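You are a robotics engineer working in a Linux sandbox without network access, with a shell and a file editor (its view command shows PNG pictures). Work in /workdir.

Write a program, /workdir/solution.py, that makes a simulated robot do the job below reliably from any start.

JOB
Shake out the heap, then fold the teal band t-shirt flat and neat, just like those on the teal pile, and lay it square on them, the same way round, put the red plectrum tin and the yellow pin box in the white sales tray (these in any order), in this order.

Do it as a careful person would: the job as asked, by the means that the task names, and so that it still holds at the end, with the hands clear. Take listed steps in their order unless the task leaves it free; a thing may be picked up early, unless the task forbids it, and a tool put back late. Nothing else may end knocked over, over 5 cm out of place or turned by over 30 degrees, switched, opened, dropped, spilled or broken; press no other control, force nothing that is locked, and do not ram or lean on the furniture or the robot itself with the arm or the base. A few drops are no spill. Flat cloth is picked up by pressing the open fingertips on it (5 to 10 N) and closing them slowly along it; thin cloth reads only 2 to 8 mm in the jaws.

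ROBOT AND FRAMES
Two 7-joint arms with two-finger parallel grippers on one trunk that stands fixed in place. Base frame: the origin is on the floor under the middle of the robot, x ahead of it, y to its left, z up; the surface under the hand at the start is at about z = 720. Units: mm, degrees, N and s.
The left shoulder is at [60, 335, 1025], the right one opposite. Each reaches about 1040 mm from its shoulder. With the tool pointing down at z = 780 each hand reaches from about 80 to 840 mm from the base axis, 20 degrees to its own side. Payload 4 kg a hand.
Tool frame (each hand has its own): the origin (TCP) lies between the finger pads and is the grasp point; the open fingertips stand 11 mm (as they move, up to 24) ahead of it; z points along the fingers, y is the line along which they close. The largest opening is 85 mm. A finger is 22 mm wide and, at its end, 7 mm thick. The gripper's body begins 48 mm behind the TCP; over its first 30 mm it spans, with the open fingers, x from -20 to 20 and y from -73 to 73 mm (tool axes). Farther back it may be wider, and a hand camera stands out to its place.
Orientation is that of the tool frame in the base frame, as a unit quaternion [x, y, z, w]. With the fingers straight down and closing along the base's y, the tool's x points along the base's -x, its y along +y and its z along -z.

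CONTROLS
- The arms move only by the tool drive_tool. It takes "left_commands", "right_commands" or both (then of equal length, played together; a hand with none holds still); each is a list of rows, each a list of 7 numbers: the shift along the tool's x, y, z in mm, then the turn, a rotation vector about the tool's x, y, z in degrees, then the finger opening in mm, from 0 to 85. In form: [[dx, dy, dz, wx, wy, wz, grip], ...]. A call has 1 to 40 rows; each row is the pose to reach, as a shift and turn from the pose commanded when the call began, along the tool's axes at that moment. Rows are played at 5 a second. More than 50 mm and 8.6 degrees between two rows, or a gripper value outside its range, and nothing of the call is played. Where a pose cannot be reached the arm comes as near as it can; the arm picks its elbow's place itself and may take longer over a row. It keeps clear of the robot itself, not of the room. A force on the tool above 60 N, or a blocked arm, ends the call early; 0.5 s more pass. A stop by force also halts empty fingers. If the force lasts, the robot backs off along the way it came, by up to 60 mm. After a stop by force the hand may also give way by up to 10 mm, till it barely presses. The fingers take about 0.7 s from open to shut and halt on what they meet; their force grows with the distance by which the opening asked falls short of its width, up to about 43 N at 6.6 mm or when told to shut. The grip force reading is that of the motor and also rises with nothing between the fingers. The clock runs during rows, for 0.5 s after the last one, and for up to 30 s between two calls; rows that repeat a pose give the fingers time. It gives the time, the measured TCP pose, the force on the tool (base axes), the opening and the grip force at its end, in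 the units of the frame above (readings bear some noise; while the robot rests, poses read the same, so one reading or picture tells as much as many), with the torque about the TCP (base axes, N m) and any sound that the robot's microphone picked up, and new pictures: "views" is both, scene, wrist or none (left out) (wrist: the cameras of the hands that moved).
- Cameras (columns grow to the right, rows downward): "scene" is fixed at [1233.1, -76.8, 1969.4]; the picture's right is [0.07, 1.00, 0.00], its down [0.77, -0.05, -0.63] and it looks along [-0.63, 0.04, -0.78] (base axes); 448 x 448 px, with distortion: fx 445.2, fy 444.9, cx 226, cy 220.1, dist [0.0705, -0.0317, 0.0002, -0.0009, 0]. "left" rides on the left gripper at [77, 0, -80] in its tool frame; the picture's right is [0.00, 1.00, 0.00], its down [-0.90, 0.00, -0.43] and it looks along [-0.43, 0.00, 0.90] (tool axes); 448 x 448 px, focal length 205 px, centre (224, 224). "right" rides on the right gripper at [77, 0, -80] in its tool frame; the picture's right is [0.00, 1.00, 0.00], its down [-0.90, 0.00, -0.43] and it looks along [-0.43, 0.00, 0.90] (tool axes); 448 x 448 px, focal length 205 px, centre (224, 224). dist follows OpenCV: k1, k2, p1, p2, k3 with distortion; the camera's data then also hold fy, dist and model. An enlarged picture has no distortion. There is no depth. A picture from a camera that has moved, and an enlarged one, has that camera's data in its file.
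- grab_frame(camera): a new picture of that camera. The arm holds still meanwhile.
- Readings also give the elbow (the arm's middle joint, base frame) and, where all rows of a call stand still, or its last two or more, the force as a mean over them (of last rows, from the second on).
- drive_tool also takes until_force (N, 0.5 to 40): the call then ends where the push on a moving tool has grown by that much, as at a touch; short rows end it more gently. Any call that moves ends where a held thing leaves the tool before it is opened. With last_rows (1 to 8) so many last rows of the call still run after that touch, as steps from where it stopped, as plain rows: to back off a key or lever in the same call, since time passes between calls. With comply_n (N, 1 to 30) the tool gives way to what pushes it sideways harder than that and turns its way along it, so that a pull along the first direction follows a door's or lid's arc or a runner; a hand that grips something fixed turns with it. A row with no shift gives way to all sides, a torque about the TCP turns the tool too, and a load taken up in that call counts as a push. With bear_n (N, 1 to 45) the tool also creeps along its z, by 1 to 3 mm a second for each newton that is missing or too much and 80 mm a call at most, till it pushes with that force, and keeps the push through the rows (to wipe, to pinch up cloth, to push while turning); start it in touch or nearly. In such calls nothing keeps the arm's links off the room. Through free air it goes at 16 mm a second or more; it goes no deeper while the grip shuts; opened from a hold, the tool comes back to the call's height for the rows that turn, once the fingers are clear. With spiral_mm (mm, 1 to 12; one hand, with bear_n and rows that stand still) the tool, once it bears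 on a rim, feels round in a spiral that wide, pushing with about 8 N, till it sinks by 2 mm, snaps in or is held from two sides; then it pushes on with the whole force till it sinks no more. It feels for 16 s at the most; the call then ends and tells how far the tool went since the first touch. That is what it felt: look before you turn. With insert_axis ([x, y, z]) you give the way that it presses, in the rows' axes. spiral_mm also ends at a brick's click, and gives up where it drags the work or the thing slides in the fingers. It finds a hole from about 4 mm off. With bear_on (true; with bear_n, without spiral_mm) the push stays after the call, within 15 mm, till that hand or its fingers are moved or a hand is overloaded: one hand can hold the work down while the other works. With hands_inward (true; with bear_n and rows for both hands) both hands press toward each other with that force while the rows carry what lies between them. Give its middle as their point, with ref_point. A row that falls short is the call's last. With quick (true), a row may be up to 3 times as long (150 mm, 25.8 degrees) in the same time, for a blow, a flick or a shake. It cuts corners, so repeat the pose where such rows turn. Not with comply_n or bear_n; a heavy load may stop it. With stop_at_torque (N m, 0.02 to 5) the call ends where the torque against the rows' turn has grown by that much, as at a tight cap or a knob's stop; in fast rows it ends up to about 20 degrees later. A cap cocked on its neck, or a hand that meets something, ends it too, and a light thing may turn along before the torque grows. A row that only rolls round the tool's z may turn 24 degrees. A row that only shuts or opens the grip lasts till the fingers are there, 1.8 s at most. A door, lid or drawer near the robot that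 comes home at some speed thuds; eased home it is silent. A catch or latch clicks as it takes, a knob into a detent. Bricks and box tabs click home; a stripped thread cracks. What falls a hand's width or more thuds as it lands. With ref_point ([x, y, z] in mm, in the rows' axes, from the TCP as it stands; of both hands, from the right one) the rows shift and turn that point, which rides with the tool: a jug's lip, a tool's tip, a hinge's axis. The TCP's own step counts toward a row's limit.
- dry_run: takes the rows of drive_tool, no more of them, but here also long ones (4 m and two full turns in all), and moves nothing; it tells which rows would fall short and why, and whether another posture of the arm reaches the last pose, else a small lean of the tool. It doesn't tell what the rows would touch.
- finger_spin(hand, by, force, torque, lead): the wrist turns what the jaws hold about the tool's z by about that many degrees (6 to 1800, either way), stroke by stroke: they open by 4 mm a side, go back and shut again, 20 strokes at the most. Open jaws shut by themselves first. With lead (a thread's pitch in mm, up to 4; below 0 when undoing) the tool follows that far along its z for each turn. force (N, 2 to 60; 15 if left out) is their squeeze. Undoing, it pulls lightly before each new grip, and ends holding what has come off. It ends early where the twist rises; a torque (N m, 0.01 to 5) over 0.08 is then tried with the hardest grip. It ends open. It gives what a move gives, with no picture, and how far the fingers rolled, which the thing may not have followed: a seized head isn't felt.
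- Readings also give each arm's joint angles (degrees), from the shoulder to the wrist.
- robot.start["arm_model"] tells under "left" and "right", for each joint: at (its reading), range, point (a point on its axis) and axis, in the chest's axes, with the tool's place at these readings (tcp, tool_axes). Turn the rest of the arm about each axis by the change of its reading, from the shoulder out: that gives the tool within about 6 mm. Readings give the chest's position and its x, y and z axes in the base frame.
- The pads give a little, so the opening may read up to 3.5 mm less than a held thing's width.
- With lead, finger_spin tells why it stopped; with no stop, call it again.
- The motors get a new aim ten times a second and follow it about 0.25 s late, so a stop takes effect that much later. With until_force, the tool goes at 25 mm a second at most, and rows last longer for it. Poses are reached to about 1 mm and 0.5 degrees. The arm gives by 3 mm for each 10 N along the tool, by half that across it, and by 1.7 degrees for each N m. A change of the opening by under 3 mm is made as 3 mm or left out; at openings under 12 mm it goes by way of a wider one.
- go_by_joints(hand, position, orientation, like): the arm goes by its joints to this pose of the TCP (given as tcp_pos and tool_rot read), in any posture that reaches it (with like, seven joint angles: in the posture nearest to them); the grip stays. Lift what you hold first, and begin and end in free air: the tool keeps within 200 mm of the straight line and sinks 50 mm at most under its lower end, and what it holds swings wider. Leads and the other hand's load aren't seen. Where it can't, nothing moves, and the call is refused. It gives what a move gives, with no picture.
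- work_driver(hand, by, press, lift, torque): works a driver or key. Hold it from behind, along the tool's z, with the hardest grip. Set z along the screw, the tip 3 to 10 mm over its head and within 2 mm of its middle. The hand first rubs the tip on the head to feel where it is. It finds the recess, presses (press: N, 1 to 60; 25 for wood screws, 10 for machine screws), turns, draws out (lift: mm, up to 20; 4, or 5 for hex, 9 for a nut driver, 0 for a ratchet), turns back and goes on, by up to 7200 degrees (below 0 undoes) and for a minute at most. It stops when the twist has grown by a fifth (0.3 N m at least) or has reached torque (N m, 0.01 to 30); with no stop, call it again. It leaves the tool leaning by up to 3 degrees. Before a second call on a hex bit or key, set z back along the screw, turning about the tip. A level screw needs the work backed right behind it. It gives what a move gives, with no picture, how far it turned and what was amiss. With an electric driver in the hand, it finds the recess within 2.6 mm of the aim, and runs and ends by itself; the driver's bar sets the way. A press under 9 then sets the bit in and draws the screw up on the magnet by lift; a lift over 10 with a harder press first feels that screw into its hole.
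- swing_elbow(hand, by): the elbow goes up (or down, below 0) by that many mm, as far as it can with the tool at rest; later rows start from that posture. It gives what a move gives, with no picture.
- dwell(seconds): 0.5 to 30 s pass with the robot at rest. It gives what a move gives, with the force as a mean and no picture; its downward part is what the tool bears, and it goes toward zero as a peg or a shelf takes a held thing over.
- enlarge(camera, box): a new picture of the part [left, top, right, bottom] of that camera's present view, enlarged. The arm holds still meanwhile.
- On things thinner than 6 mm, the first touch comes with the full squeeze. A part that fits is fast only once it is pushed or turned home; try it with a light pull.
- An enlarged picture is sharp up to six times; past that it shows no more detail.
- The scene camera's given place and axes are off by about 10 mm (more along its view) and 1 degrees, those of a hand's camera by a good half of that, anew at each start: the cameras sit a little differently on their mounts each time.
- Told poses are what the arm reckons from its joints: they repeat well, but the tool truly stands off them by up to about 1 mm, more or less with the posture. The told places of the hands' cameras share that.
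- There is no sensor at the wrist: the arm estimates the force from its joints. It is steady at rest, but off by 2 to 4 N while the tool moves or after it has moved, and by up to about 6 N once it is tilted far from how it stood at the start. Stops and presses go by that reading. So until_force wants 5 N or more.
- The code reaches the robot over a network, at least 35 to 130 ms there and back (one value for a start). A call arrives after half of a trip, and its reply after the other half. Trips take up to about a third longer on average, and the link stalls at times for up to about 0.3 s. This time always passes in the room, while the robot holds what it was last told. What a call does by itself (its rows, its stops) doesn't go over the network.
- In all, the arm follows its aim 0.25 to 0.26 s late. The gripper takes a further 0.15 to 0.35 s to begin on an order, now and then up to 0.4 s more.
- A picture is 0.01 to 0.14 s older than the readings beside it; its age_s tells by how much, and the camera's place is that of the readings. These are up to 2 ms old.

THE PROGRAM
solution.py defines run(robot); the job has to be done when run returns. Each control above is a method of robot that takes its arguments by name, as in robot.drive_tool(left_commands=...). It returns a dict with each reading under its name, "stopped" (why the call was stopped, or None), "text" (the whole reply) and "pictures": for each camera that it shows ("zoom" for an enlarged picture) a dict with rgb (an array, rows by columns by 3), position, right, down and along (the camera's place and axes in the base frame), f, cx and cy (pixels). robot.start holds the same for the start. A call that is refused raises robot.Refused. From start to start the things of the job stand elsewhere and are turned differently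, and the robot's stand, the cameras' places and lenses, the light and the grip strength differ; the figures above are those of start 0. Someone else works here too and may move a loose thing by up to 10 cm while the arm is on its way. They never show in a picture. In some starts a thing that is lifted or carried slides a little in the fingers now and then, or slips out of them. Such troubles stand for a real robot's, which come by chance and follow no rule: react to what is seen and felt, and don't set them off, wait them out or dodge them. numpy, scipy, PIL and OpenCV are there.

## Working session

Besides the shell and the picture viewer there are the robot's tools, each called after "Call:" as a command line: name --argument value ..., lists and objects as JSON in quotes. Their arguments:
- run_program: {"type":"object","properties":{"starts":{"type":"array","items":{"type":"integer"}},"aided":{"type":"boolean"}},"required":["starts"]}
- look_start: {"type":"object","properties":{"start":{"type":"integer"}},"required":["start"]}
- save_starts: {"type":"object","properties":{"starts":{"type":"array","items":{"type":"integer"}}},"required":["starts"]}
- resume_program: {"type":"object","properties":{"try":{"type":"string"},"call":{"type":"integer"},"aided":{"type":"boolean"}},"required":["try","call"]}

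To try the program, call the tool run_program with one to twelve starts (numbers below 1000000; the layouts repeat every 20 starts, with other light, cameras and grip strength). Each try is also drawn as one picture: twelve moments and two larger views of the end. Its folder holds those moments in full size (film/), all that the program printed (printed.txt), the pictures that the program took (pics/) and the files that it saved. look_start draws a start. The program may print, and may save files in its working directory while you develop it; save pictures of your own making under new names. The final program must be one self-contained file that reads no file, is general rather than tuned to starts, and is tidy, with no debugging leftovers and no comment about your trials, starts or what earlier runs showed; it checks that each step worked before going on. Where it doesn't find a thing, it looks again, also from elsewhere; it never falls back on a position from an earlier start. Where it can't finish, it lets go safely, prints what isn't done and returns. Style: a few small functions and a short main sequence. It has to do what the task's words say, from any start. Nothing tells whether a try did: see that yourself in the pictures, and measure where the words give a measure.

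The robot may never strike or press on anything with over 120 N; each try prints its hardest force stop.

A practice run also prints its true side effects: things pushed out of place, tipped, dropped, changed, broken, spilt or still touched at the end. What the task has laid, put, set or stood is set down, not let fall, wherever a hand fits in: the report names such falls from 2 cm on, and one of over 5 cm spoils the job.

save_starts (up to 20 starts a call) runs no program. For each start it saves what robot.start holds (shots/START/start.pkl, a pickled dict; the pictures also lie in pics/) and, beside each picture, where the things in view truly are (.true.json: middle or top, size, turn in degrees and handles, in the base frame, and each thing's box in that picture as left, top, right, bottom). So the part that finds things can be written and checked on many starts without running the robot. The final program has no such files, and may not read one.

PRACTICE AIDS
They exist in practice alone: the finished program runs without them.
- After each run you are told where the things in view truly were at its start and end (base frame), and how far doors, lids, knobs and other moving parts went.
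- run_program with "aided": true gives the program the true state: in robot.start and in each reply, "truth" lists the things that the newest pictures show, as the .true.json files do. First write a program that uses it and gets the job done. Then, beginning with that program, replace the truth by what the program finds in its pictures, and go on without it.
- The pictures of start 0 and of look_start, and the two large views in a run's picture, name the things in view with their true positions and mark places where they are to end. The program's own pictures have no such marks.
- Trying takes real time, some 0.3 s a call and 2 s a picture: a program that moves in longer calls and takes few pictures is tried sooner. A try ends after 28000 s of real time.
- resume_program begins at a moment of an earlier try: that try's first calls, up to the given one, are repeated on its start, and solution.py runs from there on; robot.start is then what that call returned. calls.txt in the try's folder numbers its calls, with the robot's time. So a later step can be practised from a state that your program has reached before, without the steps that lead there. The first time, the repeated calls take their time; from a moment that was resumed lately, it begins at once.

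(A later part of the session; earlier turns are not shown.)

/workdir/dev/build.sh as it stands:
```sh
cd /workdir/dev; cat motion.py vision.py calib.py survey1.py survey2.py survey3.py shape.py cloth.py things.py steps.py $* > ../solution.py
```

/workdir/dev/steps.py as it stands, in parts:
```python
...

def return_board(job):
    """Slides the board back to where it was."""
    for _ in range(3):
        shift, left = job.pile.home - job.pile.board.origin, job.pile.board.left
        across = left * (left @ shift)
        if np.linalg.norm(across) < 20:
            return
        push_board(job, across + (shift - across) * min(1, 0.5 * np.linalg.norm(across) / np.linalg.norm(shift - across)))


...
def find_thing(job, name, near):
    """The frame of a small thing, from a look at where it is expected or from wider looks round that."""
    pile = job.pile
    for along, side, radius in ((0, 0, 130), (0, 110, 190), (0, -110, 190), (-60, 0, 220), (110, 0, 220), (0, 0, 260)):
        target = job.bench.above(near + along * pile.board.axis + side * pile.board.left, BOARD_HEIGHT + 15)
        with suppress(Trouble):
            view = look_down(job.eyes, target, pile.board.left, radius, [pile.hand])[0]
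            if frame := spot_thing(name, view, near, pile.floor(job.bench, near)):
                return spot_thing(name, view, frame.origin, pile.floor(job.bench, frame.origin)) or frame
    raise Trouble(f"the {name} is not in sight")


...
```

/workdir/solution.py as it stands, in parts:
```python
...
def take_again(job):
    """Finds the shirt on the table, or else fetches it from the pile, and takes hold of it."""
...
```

```bash
cd /workdir && python - <<'E'
import sys; sys.path.insert(0,'dev'); from ed import sub
sub('steps.py',("""                return_board(job)
                take_again(job)""","""                with suppress(Trouble):
                    return_board(job)
                take_again(job)"""))
E
sh dev/build.sh dbg.py && python -m py_compile solution.py
```

```text
(no output)
```

Call:
run_program --starts '[20,31,38,25,23,28,34,35,37,21,24,27]' --aided true

```text
start 20: the program ran to its end; ended at 305 s after 171 calls; force stops 0; side effects: none; picture: runs/040_start20/film.png
truly, at the start (base frame, mm): teal band t-shirt middle [497.0, 383.0, 751.0], its own corners (two of the hem, then the upper outer ends) [[521.0, 320.0, 722.0], [498.0, 374.0, 721.0], [577.0, 446.0, 721.0], [444.0, 307.0, 721.0]], the middle of its top edge [472.0, 482.0, 722.0], 20% lying open; red plectrum tin middle [440.0, -403.0, 758.0], turned -90.0 degrees; tray top [446.0, -507.0, 752.0], turned -90.0 degrees; yellow pin box middle [443.0, -335.0, 759.0], turned -90.0 degrees; blue lead plug middle [670.0, 247.0, 727.0], turned -178.0 degrees; blue lead plug middle [740.0, 247.0, 727.0], turned -1.0 degrees; folded teal t-shirt middle [610.0, -447.0, 800.0], turned -90.0 degrees; folded teal t-shirt middle [617.0, -442.0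, 779.0], turned -89.0 degrees; folded teal t-shirt middle [609.0, -450.0, 758.0], turned -92.0 degrees; black merch board middle [564.0, -446.0, 734.0], turned -90.0 degrees; white sales tray middle [446.0, -507.0, 756.0], turned -90.0 degrees; red lead plug middle [820.0, 247.0, 727.0], turned -1.0 degrees; blue jack lead middle [706.0, 400.0, 724.0]
truly, at the end (base frame, mm): teal band t-shirt middle [514.0, 14.0, 728.0], its own corners (two of the hem, then the upper outer ends) [[573.0, -26.0, 722.0], [441.0, -233.0, 721.0], [731.0, -82.0, 722.0], [443.0, 202.0, 740.0]], the middle of its top edge [616.0, 153.0, 722.0], 70% lying open; red plectrum tin middle [447.0, -533.0, 762.0], turned -91.0 degrees; tray top [446.0, -508.0, 752.0], turned -90.0 degrees; yellow pin box middle [442.0, -477.0, 763.0], turned -91.0 degrees; folded teal t-shirt middle [610.0, -447.0, 800.0], turned -90.0 degrees; folded teal t-shirt middle [617.0, -442.0, 779.0], turned -89.0 degrees; white sales tray middle [446.0, -508.0, 756.0], turned -90.0 degrees; folded teal t-shirt middle [610.0, -450.0, 758.0], turned -92.0 degrees; black merch board middle [564.0, -446.0, 734.0], turned -90.0 degrees; blue jack lead middle [706.0, 400.0, 724.0]
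The folded shirt measures 204 x 187 mm, those on the pile 215 x 187 mm.
The shirt has to be begun again, as the folded shirt is not like those on the pile.
The shirt has to be begun again, as the hem does not lie open.
Not done: the shirt is not folded and on the pile.

start 31: the program ran to its end; ended at 270 s after 154 calls; force stops 0; side effects: none; picture: runs/040_start31/film.png
truly, at the start (base frame, mm): teal band t-shirt middle [443.0, 443.0, 751.0], its own corners (two of the hem, then the upper outer ends) [[432.0, 376.0, 722.0], [439.0, 434.0, 722.0], [545.0, 458.0, 721.0], [359.0, 403.0, 721.0]], the middle of its top edge [470.0, 540.0, 722.0], 21% lying open; red plectrum tin middle [398.0, -370.0, 758.0], turned -89.0 degrees; tray top [407.0, -474.0, 752.0], turned -89.0 degrees; yellow pin box middle [399.0, -302.0, 759.0], turned -89.0 degrees; folded teal t-shirt middle [569.0, -409.0, 800.0], turned -89.0 degrees; folded teal t-shirt middle [577.0, -402.0, 779.0], turned -88.0 degrees; folded teal t-shirt middle [570.0, -411.0, 758.0], turned -90.0 degrees; black merch board middle [524.0, -409.0, 734.0], turned -89.0 degrees; white sales tray middle [407.0, -474.0, 756.0], turned -89.0 degrees; blue lead plug middle [620.0, 297.0, 727.0], turned -178.0 degrees
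truly, at the end (base frame, mm): teal band t-shirt middle [559.0, -407.0, 824.0], its own corners (two of the hem, then the upper outer ends) [[612.0, -371.0, 822.0], [618.0, -422.0, 819.0], [569.0, -413.0, 815.0], [598.0, -439.0, 827.0]], the middle of its top edge [664.0, -415.0, 812.0], 27% lying open; red plectrum tin middle [408.0, -501.0, 762.0], turned -89.0 degrees; tray top [407.0, -474.0, 752.0], turned -89.0 degrees; yellow pin box middle [403.0, -445.0, 763.0], turned -89.0 degrees; folded teal t-shirt middle [569.0, -409.0, 800.0], turned -89.0 degrees; folded teal t-shirt middle [577.0, -402.0, 779.0], turned -88.0 degrees; folded teal t-shirt middle [570.0, -411.0, 758.0], turned -90.0 degrees; white sales tray middle [407.0, -474.0, 756.0], turned -89.0 degrees; black merch board middle [524.0, -409.0, 734.0], turned -89.0 degrees; blue jack lead middle [656.0, 450.0, 724.0]
The folded shirt measures 206 x 188 mm, those on the pile 210 x 183 mm.

start 38: the program ran to its end; ended at 295 s after 159 calls; force stops 0; side effects: none; picture: runs/040_start38/film.png
truly, at the start (base frame, mm): teal band t-shirt middle [327.0, 639.0, 751.0], its own corners (two of the hem, then the upper outer ends) [[325.0, 571.0, 722.0], [325.0, 629.0, 721.0], [426.0, 667.0, 721.0], [249.0, 588.0, 721.0]], the middle of its top edge [342.0, 738.0, 722.0], 20% lying open; red plectrum tin middle [308.0, -187.0, 758.0], turned -96.0 degrees; tray top [304.0, -292.0, 752.0], turned -96.0 degrees; yellow pin box middle [318.0, -120.0, 759.0], turned -96.0 degrees; folded teal t-shirt middle [473.0, -248.0, 800.0], turned -96.0 degrees; folded teal t-shirt middle [478.0, -248.0, 779.0], turned -95.0 degrees; folded teal t-shirt middle [472.0, -256.0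, 758.0], turned -98.0 degrees; black merch board middle [428.0, -243.0, 734.0], turned -96.0 degrees; blue lead plug middle [520.0, 497.0, 727.0], turned -178.0 degrees; blue jack lead middle [556.0, 650.0, 724.0]; blue lead plug middle [590.0, 497.0, 727.0], turned -1.0 degrees; white sales tray middle [304.0, -292.0, 756.0], turned -96.0 degrees; red lead plug middle [670.0, 497.0, 727.0], turned -1.0 degrees; red jack lead middle [701.0, 648.0, 724.0]
truly, at the end (base frame, mm): teal band t-shirt middle [465.0, -247.0, 825.0], its own corners (two of the hem, then the upper outer ends) [[537.0, -250.0, 825.0], [535.0, -285.0, 823.0], [458.0, -290.0, 816.0], [453.0, -202.0, 819.0]], the middle of its top edge [564.0, -254.0, 814.0], 24% lying open; red plectrum tin middle [306.0, -316.0, 762.0], turned -94.0 degrees; tray top [304.0, -291.0, 752.0], turned -96.0 degrees; yellow pin box middle [308.0, -262.0, 763.0], turned -98.0 degrees; badge press plunger middle [770.0, -540.0, 857.0], slid to -0.0 (shut 0.0, open 31.0); folded teal t-shirt middle [473.0, -248.0, 800.0], turned -96.0 degrees; folded teal t-shirt middle [479.0, -248.0, 779.0], turned -95.0 degrees; blue jack lead middle [556.0, 650.0, 724.0]; folded teal t-shirt middle [472.0, -256.0, 758.0], turned -98.0 degrees; blue lead plug middle [520.0, 497.0, 727.0], turned -178.0 degrees; black merch board middle [428.0, -243.0, 734.0], turned -96.0 degrees; red jack lead middle [701.0, 648.0, 724.0]
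truly, parts that move: badge press plunger slides from 0 (shut) to 31 (open) mm: -0 at the start, -0 to -0 on the way, -0 at the end; badge die slide slides from 0 (shut) to 100 (open) mm: 0 at the start, 0 to 0 on the way, 0 at the end
The folded shirt measures 201 x 174 mm, those on the pile 210 x 185 mm.

start 25: the program ran to its end; ended at 329 s after 185 calls; force stops 0; side effects: none; picture: runs/040_start25/film.png
truly, at the start (base frame, mm): teal band t-shirt middle [669.0, 402.0, 751.0], its own corners (two of the hem, then the upper outer ends) [[669.0, 334.0, 722.0], [667.0, 393.0, 721.0], [768.0, 433.0, 721.0], [593.0, 350.0, 721.0]], the middle of its top edge [681.0, 502.0, 722.0], 21% lying open; red plectrum tin middle [672.0, -451.0, 758.0], turned -93.0 degrees; tray top [674.0, -555.0, 752.0], turned -93.0 degrees; yellow pin box middle [678.0, -383.0, 759.0], turned -93.0 degrees; white sales tray middle [674.0, -555.0, 756.0], turned -93.0 degrees; folded teal t-shirt middle [840.0, -501.0, 800.0], turned -92.0 degrees; black merch board middle [795.0, -498.0, 734.0], turned -93.0 degrees; folded teal t-shirt middle [846.0, -498.0, 779.0], turned -91.0 degrees; folded teal t-shirt middle [840.0, -506.0, 758.0], turned -94.0 degrees
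truly, at the end (base frame, mm): teal band t-shirt middle [808.0, -495.0, 824.0], its own corners (two of the hem, then the upper outer ends) [[871.0, -456.0, 821.0], [866.0, -538.0, 820.0], [852.0, -480.0, 815.0], [842.0, -533.0, 822.0]], the middle of its top edge [918.0, -500.0, 812.0], 29% lying open; red plectrum tin middle [657.0, -574.0, 762.0], turned -94.0 degrees; tray top [659.0, -546.0, 752.0], turned -92.0 degrees; yellow pin box middle [661.0, -517.0, 763.0], turned -92.0 degrees; white sales tray middle [659.0, -546.0, 756.0], turned -92.0 degrees
truly, parts that move: badge die slide slides from 0 (shut) to 100 (open) mm: 0 at the start, 0 to 0 on the way, 0 at the end
The folded shirt measures 225 x 206 mm, those on the pile 218 x 189 mm.

start 23: the program ran to its end; ended at 281 s after 150 calls; force stops 0; side effects: none; picture: runs/040_start23/film.png
truly, at the start (base frame, mm): teal band t-shirt middle [465.0, 482.0, 751.0], its own corners (two of the hem, then the upper outer ends) [[467.0, 414.0, 722.0], [463.0, 473.0, 722.0], [564.0, 515.0, 721.0], [390.0, 428.0, 721.0]], the middle of its top edge [475.0, 582.0, 722.0], 20% lying open; red plectrum tin middle [491.0, -306.0, 758.0], turned -100.0 degrees; tray top [480.0, -409.0, 752.0], turned -100.0 degrees; yellow pin box middle [505.0, -239.0, 759.0], turned -100.0 degrees; folded teal t-shirt middle [651.0, -377.0, 800.0], turned -100.0 degrees; folded teal t-shirt middle [657.0, -380.0, 779.0], turned -99.0 degrees; black merch board middle [607.0, -368.0, 734.0], turned -100.0 degrees; folded teal t-shirt middle [650.0, -385.0, 758.0], turned -101.0 degrees; white sales tray middle [480.0, -409.0, 756.0], turned -100.0 degrees; blue lead plug middle [670.0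, 347.0, 727.0], turned -178.0 degrees; blue lead plug middle [740.0, 347.0, 727.0], turned -1.0 degrees
truly, at the end (base frame, mm): teal band t-shirt middle [639.0, -377.0, 825.0], its own corners (two of the hem, then the upper outer ends) [[700.0, -377.0, 822.0], [678.0, -392.0, 819.0], [697.0, -355.0, 820.0], [716.0, -362.0, 824.0]], the middle of its top edge [720.0, -392.0, 812.0], 25% lying open; red plectrum tin middle [476.0, -435.0, 762.0], turned -100.0 degrees; tray top [480.0, -409.0, 752.0], turned -100.0 degrees; yellow pin box middle [484.0, -380.0, 763.0], turned -100.0 degrees; folded teal t-shirt middle [651.0, -377.0, 800.0], turned -100.0 degrees; white sales tray middle [480.0, -409.0, 756.0], turned -100.0 degrees; folded teal t-shirt middle [657.0, -380.0, 779.0], turned -99.0 degrees; folded teal t-shirt middle [650.0, -385.0, 758.0], turned -101.0 degrees; black merch board middle [607.0, -368.0, 734.0], turned -100.0 degrees
The folded shirt measures 226 x 176 mm, those on the pile 213 x 184 mm.

start 28: the program ran to its end; ended at 302 s after 157 calls; force stops 0; side effects: none; picture: runs/040_start28/film.png
truly, at the start (base frame, mm): teal band t-shirt middle [501.0, 359.0, 751.0], its own corners (two of the hem, then the upper outer ends) [[516.0, 293.0, 722.0], [501.0, 349.0, 722.0], [591.0, 411.0, 721.0], [438.0, 291.0, 721.0]], the middle of its top edge [490.0, 459.0, 722.0], 20% lying open; red plectrum tin middle [465.0, -421.0, 758.0], turned -84.0 degrees; tray top [483.0, -524.0, 752.0], turned -84.0 degrees; yellow pin box middle [461.0, -353.0, 759.0], turned -84.0 degrees; blue lead plug middle [670.0, 247.0, 727.0], turned -178.0 degrees; blue lead plug middle [740.0, 247.0, 727.0], turned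 -1.0 degrees; folded teal t-shirt middle [639.0, -446.0, 800.0], turned -84.0 degrees; folded teal t-shirt middle [646.0, -435.0, 779.0], turned -83.0 degrees; folded teal t-shirt middle [642.0, -444.0, 758.0], turned -85.0 degrees; black merch board middle [594.0, -450.0, 734.0], turned -84.0 degrees; white sales tray middle [483.0, -524.0, 756.0], turned -84.0 degrees; red lead plug middle [820.0, 247.0, 727.0], turned -1.0 degrees; blue jack lead middle [706.0, 400.0, 724.0]
truly, at the end (base frame, mm): teal band t-shirt middle [493.0, -16.0, 729.0], its own corners (two of the hem, then the upper outer ends) [[576.0, -62.0, 731.0], [430.0, -228.0, 722.0], [710.0, -81.0, 731.0], [434.0, 174.0, 740.0]], the middle of its top edge [535.0, 36.0, 722.0], 53% lying open; red plectrum tin middle [487.0, -548.0, 762.0], turned -86.0 degrees; tray top [484.0, -524.0, 752.0], turned -84.0 degrees; yellow pin box middle [479.0, -492.0, 763.0], turned -84.0 degrees; folded teal t-shirt middle [639.0, -446.0, 800.0], turned -84.0 degrees; white sales tray middle [484.0, -524.0, 756.0], turned -84.0 degrees; folded teal t-shirt middle [646.0, -435.0, 779.0], turned -83.0 degrees; folded teal t-shirt middle [642.0, -444.0, 758.0], turned -85.0 degrees; black merch board middle [594.0, -450.0, 734.0], turned -84.0 degrees; blue jack lead middle [706.0, 400.0, 724.0]
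truly, parts that move: tester test button slides from 0 (shut) to 3 (open) mm: -0 at the start, -0 to -0 on the way, -0 at the end
The shirt has to be begun again, as the shirt would not lie flat on its print.
The shirt has to be begun again, as the hem does not lie open.
Not done: the shirt is not folded and on the pile.

start 34: the program ran to its end; ended at 290 s after 156 calls; force stops 0; side effects: none; picture: runs/040_start34/film.png
truly, at the start (base frame, mm): teal band t-shirt middle [471.0, 546.0, 751.0], its own corners (two of the hem, then the upper outer ends) [[477.0, 479.0, 722.0], [470.0, 537.0, 721.0], [567.0, 585.0, 721.0], [399.0, 488.0, 721.0]], the middle of its top edge [475.0, 647.0, 722.0], 20% lying open; red plectrum tin middle [487.0, -216.0, 758.0], turned -103.0 degrees; tray top [471.0, -319.0, 752.0], turned -103.0 degrees; yellow pin box middle [505.0, -150.0, 759.0], turned -103.0 degrees; white sales tray middle [471.0, -319.0, 756.0], turned -103.0 degrees; folded teal t-shirt middle [644.0, -295.0, 800.0], turned -103.0 degrees; folded teal t-shirt middle [650.0, -298.0, 779.0], turned -102.0 degrees; black merch board middle [600.0, -284.0, 734.0], turned -103.0 degrees; folded teal t-shirt middle [643.0, -301.0, 758.0], turned -104.0 degrees; blue lead plug middle [670.0, 397.0, 727.0], turned -178.0 degrees
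truly, at the end (base frame, mm): teal band t-shirt middle [632.0, -289.0, 823.0], its own corners (two of the hem, then the upper outer ends) [[695.0, -266.0, 820.0], [670.0, -333.0, 818.0], [689.0, -279.0, 816.0], [667.0, -327.0, 822.0]], the middle of its top edge [741.0, -308.0, 812.0], 29% lying open; red plectrum tin middle [468.0, -344.0, 762.0], turned -103.0 degrees; tray top [472.0, -319.0, 752.0], turned -103.0 degrees; yellow pin box middle [478.0, -289.0, 763.0], turned -103.0 degrees; folded teal t-shirt middle [644.0, -295.0, 800.0], turned -103.0 degrees; white sales tray middle [472.0, -319.0, 756.0], turned -103.0 degrees; folded teal t-shirt middle [650.0, -298.0, 779.0], turned -102.0 degrees; folded teal t-shirt middle [643.0, -301.0, 758.0], turned -104.0 degrees; black merch board middle [600.0, -284.0, 734.0], turned -103.0 degrees
The folded shirt measures 216 x 196 mm, those on the pile 214 x 186 mm.

start 35: the program ran to its end; ended at 314 s after 172 calls; force stops 0; side effects: none; picture: runs/040_start35/film.png
truly, at the start (base frame, mm): teal band t-shirt middle [452.0, 539.0, 751.0], its own corners (two of the hem, then the upper outer ends) [[463.0, 472.0, 722.0], [451.0, 530.0, 722.0], [545.0, 586.0, 721.0], [385.0, 476.0, 721.0]], the middle of its top edge [448.0, 640.0, 722.0], 21% lying open; red plectrum tin middle [399.0, -284.0, 758.0], turned -89.0 degrees; tray top [407.0, -388.0, 752.0], turned -89.0 degrees; yellow pin box middle [401.0, -216.0, 759.0], turned -89.0 degrees; folded teal t-shirt middle [570.0, -325.0, 800.0], turned -89.0 degrees; blue lead plug middle [620.0, 397.0, 727.0], turned -178.0 degrees; folded teal t-shirt middle [577.0, -318.0, 779.0], turned -88.0 degrees; folded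 teal t-shirt middle [570.0, -327.0, 758.0], turned -91.0 degrees; black merch board middle [524.0, -324.0, 734.0], turned -89.0 degrees; blue lead plug middle [690.0, 397.0, 727.0], turned -1.0 degrees; white sales tray middle [407.0, -388.0, 756.0], turned -89.0 degrees; red lead plug middle [770.0, 397.0, 727.0], turned -1.0 degrees; blue jack lead middle [656.0, 550.0, 724.0]
truly, at the end (base frame, mm): teal band t-shirt middle [437.0, 97.0, 733.0], its own corners (two of the hem, then the upper outer ends) [[603.0, 95.0, 727.0], [422.0, -49.0, 722.0], [558.0, -10.0, 721.0], [407.0, 249.0, 751.0]], the middle of its top edge [466.0, 226.0, 722.0], 44% lying open; red plectrum tin middle [407.0, -413.0, 762.0], turned -98.0 degrees; tray top [407.0, -388.0, 752.0], turned -89.0 degrees; yellow pin box middle [407.0, -358.0, 763.0], turned -88.0 degrees; folded teal t-shirt middle [569.0, -325.0, 800.0], turned -89.0 degrees; folded teal t-shirt middle [577.0, -318.0, 779.0], turned -88.0 degrees; white sales tray middle [407.0, -388.0, 756.0], turned -89.0 degrees; folded teal t-shirt middle [570.0, -327.0, 758.0], turned -91.0 degrees; black merch board middle [524.0, -324.0, 734.0], turned -89.0 degrees; blue jack lead middle [656.0, 550.0, 724.0]
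The folded shirt measures 202 x 196 mm, those on the pile 213 x 185 mm.
The shirt has to be begun again, as the folded shirt is not like those on the pile.
The shirt has to be begun again, as the hem does not lie open.
Not done: the shirt is not folded and on the pile.

start 37: the program ran to its end; ended at 366 s after 183 calls; force stops 0; side effects: none; picture: runs/040_start37/film.png
truly, at the start (base frame, mm): teal band t-shirt middle [387.0, 485.0, 751.0], its own corners (two of the hem, then the upper outer ends) [[395.0, 418.0, 722.0], [386.0, 476.0, 721.0], [482.0, 527.0, 721.0], [317.0, 424.0, 721.0]], the middle of its top edge [388.0, 586.0, 722.0], 21% lying open; red plectrum tin middle [393.0, -331.0, 758.0], turned -106.0 degrees; tray top [372.0, -433.0, 752.0], turned -106.0 degrees; yellow pin box middle [415.0, -266.0, 759.0], turned -106.0 degrees; blue lead plug middle [570.0, 347.0, 727.0], turned -178.0 degrees; blue lead plug middle [640.0, 347.0, 727.0], turned -1.0 degrees; red lead plug middle [720.0, 347.0, 727.0], turned -1.0 degrees; folded teal t-shirt middle [546.0, -418.0, 800.0], turned -105.0 degrees; red lead plug middle [780.0, 347.0, 727.0], turned -178.0 degrees; folded teal t-shirt middle [551.0, -419.0, 779.0], turned -104.0 degrees; blue jack lead middle [606.0, 500.0, 724.0]; black merch board middle [503.0, -405.0, 734.0], turned -106.0 degrees; folded teal t-shirt middle [544.0, -421.0, 758.0], turned -107.0 degrees; white sales tray middle [372.0, -433.0, 756.0], turned -106.0 degrees
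truly, at the end (base frame, mm): teal band t-shirt middle [402.0, 93.0, 728.0], its own corners (two of the hem, then the upper outer ends) [[252.0, 318.0, 717.0], [445.0, 135.0, 722.0], [325.0, -127.0, 727.0], [580.0, 243.0, 723.0]], the middle of its top edge [536.0, -20.0, 722.0], 63% lying open; red plectrum tin middle [365.0, -461.0, 762.0], turned -107.0 degrees; tray top [372.0, -433.0, 752.0], turned -106.0 degrees; yellow pin box middle [380.0, -405.0, 763.0], turned -106.0 degrees; folded teal t-shirt middle [546.0, -418.0, 800.0], turned -105.0 degrees; folded teal t-shirt middle [551.0, -419.0, 779.0], turned -104.0 degrees; folded teal t-shirt middle [544.0, -421.0, 758.0], turned -107.0 degrees; black merch board middle [503.0, -405.0, 734.0], turned -106.0 degrees; white sales tray middle [372.0, -433.0, 756.0], turned -106.0 degrees; blue jack lead middle [606.0, 500.0, 724.0]; blue lead plug middle [570.0, 347.0, 727.0], turned -178.0 degrees; blue lead plug middle [640.0, 347.0, 727.0], turned -1.0 degrees
truly, parts that move: badge die slide slides from 0 (shut) to 100 (open) mm: 0 at the start, 0 to 0 on the way, 0 at the end; tester test button slides from 0 (shut) to 3 (open) mm: -0 at the start, -0 to -0 on the way, -0 at the end
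The folded shirt measures 216 x 190 mm, those on the pile 215 x 186 mm.
The shirt has to be begun again, as a hand stopped 74 mm short.
The shirt has to be begun again, as the hem does not lie open.
Not done: the shirt is not folded and on the pile.

start 21: the program ran to its end; ended at 323 s after 172 calls; force stops 0; side effects: none; picture: runs/040_start21/film.png
truly, at the start (base frame, mm): teal band t-shirt middle [663.0, 411.0, 751.0], its own corners (two of the hem, then the upper outer ends) [[666.0, 343.0, 722.0], [661.0, 402.0, 721.0], [761.0, 446.0, 721.0], [589.0, 356.0, 721.0]], the middle of its top edge [671.0, 511.0, 722.0], 20% lying open; red plectrum tin middle [644.0, -385.0, 758.0], turned -101.0 degrees; tray top [632.0, -488.0, 752.0], turned -101.0 degrees; yellow pin box middle [659.0, -319.0, 759.0], turned -101.0 degrees; white sales tray middle [632.0, -488.0, 756.0], turned -101.0 degrees; polishing cloth middle [634.0, -921.0, 740.0], its own corners [[662.0, -938.0, 724.0], [717.0, -983.0, 722.0], [632.0, -876.0, 721.0], [545.0, -831.0, 721.0]], 22% lying open
truly, at the end (base frame, mm): teal band t-shirt middle [777.0, -450.0, 824.0], its own corners (two of the hem, then the upper outer ends) [[837.0, -433.0, 825.0], [829.0, -499.0, 820.0], [779.0, -472.0, 821.0], [815.0, -487.0, 827.0]], the middle of its top edge [874.0, -480.0, 812.0], 27% lying open; red plectrum tin middle [613.0, -503.0, 762.0], turned -100.0 degrees; tray top [618.0, -476.0, 752.0], turned -100.0 degrees; yellow pin box middle [623.0, -447.0, 763.0], turned -100.0 degrees; white sales tray middle [618.0, -476.0, 756.0], turned -100.0 degrees; folded teal t-shirt middle [786.0, -449.0, 800.0], turned -101.0 degrees
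truly, parts that move: badge press plunger slides from 0 (shut) to 31 (open) mm: -0 at the start, -0 to -0 on the way, -0 at the end; badge die slide slides from 0 (shut) to 100 (open) mm: 0 at the start, 0 to 0 on the way, 0 at the end; tester test button slides from 0 (shut) to 3 (open) mm: -0 at the start, -0 to -0 on the way, -0 at the end
The folded shirt measures 208 x 200 mm, those on the pile 216 x 187 mm.

start 24: the program ran to its end; ended at 273 s after 145 calls; force stops 0; side effects: none; picture: runs/040_start24/film.png
truly, at the start (base frame, mm): teal band t-shirt middle [520.0, 545.0, 751.0], its own corners (two of the hem, then the upper outer ends) [[525.0, 478.0, 722.0], [518.0, 536.0, 722.0], [617.0, 584.0, 721.0], [448.0, 487.0, 721.0]], the middle of its top edge [525.0, 646.0, 722.0], 20% lying open; red plectrum tin middle [507.0, -289.0, 758.0], turned -99.0 degrees; tray top [497.0, -393.0, 752.0], turned -99.0 degrees; yellow pin box middle [520.0, -223.0, 759.0], turned -99.0 degrees; blue lead plug middle [720.0, 397.0, 727.0], turned -178.0 degrees; blue lead plug middle [790.0, 397.0, 727.0], turned -1.0 degrees; white sales tray middle [497.0, -393.0, 756.0], turned -99.0 degrees; folded teal t-shirt middle [668.0, -359.0, 800.0], turned -99.0 degrees; folded teal t-shirt middle [673.0, -361.0, 779.0], turned -98.0 degrees
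truly, at the end (base frame, mm): teal band t-shirt middle [564.0, 84.0, 728.0], its own corners (two of the hem, then the upper outer ends) [[641.0, 29.0, 735.0], [482.0, -129.0, 722.0], [782.0, 10.0, 728.0], [494.0, 267.0, 752.0]], the middle of its top edge [634.0, 216.0, 722.0], 60% lying open; red plectrum tin middle [493.0, -418.0, 762.0], turned -101.0 degrees; tray top [497.0, -392.0, 752.0], turned -99.0 degrees; yellow pin box middle [502.0, -362.0, 763.0], turned -100.0 degrees; folded teal t-shirt middle [668.0, -359.0, 800.0], turned -99.0 degrees; white sales tray middle [497.0, -392.0, 756.0], turned -99.0 degrees; folded teal t-shirt middle [673.0, -361.0, 779.0], turned -98.0 degrees; folded teal t-shirt middle [667.0, -367.0, 758.0], turned -101.0 degrees; black merch board middle [623.0, -351.0, 734.0], turned -99.0 degrees
truly, parts that move: badge die slide slides from 0 (shut) to 100 (open) mm: 0 at the start, 0 to 0 on the way, 0 at the end
The shirt has to be begun again, as the hem does not lie open.
The shirt has to be begun again, as the hem does not lie open.
Not done: the shirt is not folded and on the pile.

start 27: the program ran to its end; ended at 294 s after 154 calls; force stops 0; side effects: none; picture: runs/040_start27/film.png
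truly, at the start (base frame, mm): teal band t-shirt middle [388.0, 468.0, 751.0], its own corners (two of the hem, then the upper outer ends) [[390.0, 400.0, 722.0], [386.0, 459.0, 721.0], [486.0, 501.0, 721.0], [313.0, 414.0, 721.0]], the middle of its top edge [398.0, 568.0, 722.0], 21% lying open; red plectrum tin middle [387.0, -318.0, 758.0], turned -101.0 degrees; tray top [375.0, -422.0, 752.0], turned -101.0 degrees; yellow pin box middle [402.0, -252.0, 759.0], turned -101.0 degrees; blue lead plug middle [570.0, 347.0, 727.0], turned -178.0 degrees; blue lead plug middle [640.0, 347.0, 727.0], turned -1.0 degrees; red lead plug middle [720.0, 347.0, 727.0], turned -1.0 degrees; folded teal t-shirt middle [546.0, -392.0, 800.0], turned -100.0 degrees; folded teal t-shirt middle [552.0, -395.0, 779.0], turned -99.0 degrees; folded teal t-shirt middle [545.0, -399.0, 758.0], turned -102.0 degrees; black merch board middle [502.0, -382.0, 734.0], turned -101.0 degrees; red lead plug middle [780.0, 347.0, 727.0], turned -178.0 degrees; white sales tray middle [375.0, -422.0, 756.0], turned -101.0 degrees; blue jack lead middle [606.0, 500.0, 724.0]
truly, at the end (base frame, mm): teal band t-shirt middle [534.0, -388.0, 824.0], its own corners (two of the hem, then the upper outer ends) [[600.0, -390.0, 821.0], [578.0, -418.0, 820.0], [549.0, -420.0, 817.0], [525.0, -373.0, 815.0]], the middle of its top edge [641.0, -402.0, 812.0], 26% lying open; red plectrum tin middle [371.0, -446.0, 762.0], turned -103.0 degrees; tray top [375.0, -422.0, 752.0], turned -101.0 degrees; yellow pin box middle [381.0, -392.0, 763.0], turned -101.0 degrees; folded teal t-shirt middle [546.0, -392.0, 800.0], turned -100.0 degrees; folded teal t-shirt middle [552.0, -395.0, 779.0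], turned -99.0 degrees; folded teal t-shirt middle [545.0, -399.0, 758.0], turned -102.0 degrees; white sales tray middle [375.0, -422.0, 756.0], turned -101.0 degrees; black merch board middle [502.0, -382.0, 734.0], turned -101.0 degrees; blue jack lead middle [606.0, 500.0, 724.0]; blue lead plug middle [570.0, 347.0, 727.0], turned -178.0 degrees; blue lead plug middle [640.0, 347.0, 727.0], turned -1.0 degrees
The folded shirt measures 214 x 183 mm, those on the pile 212 x 184 mm.
```

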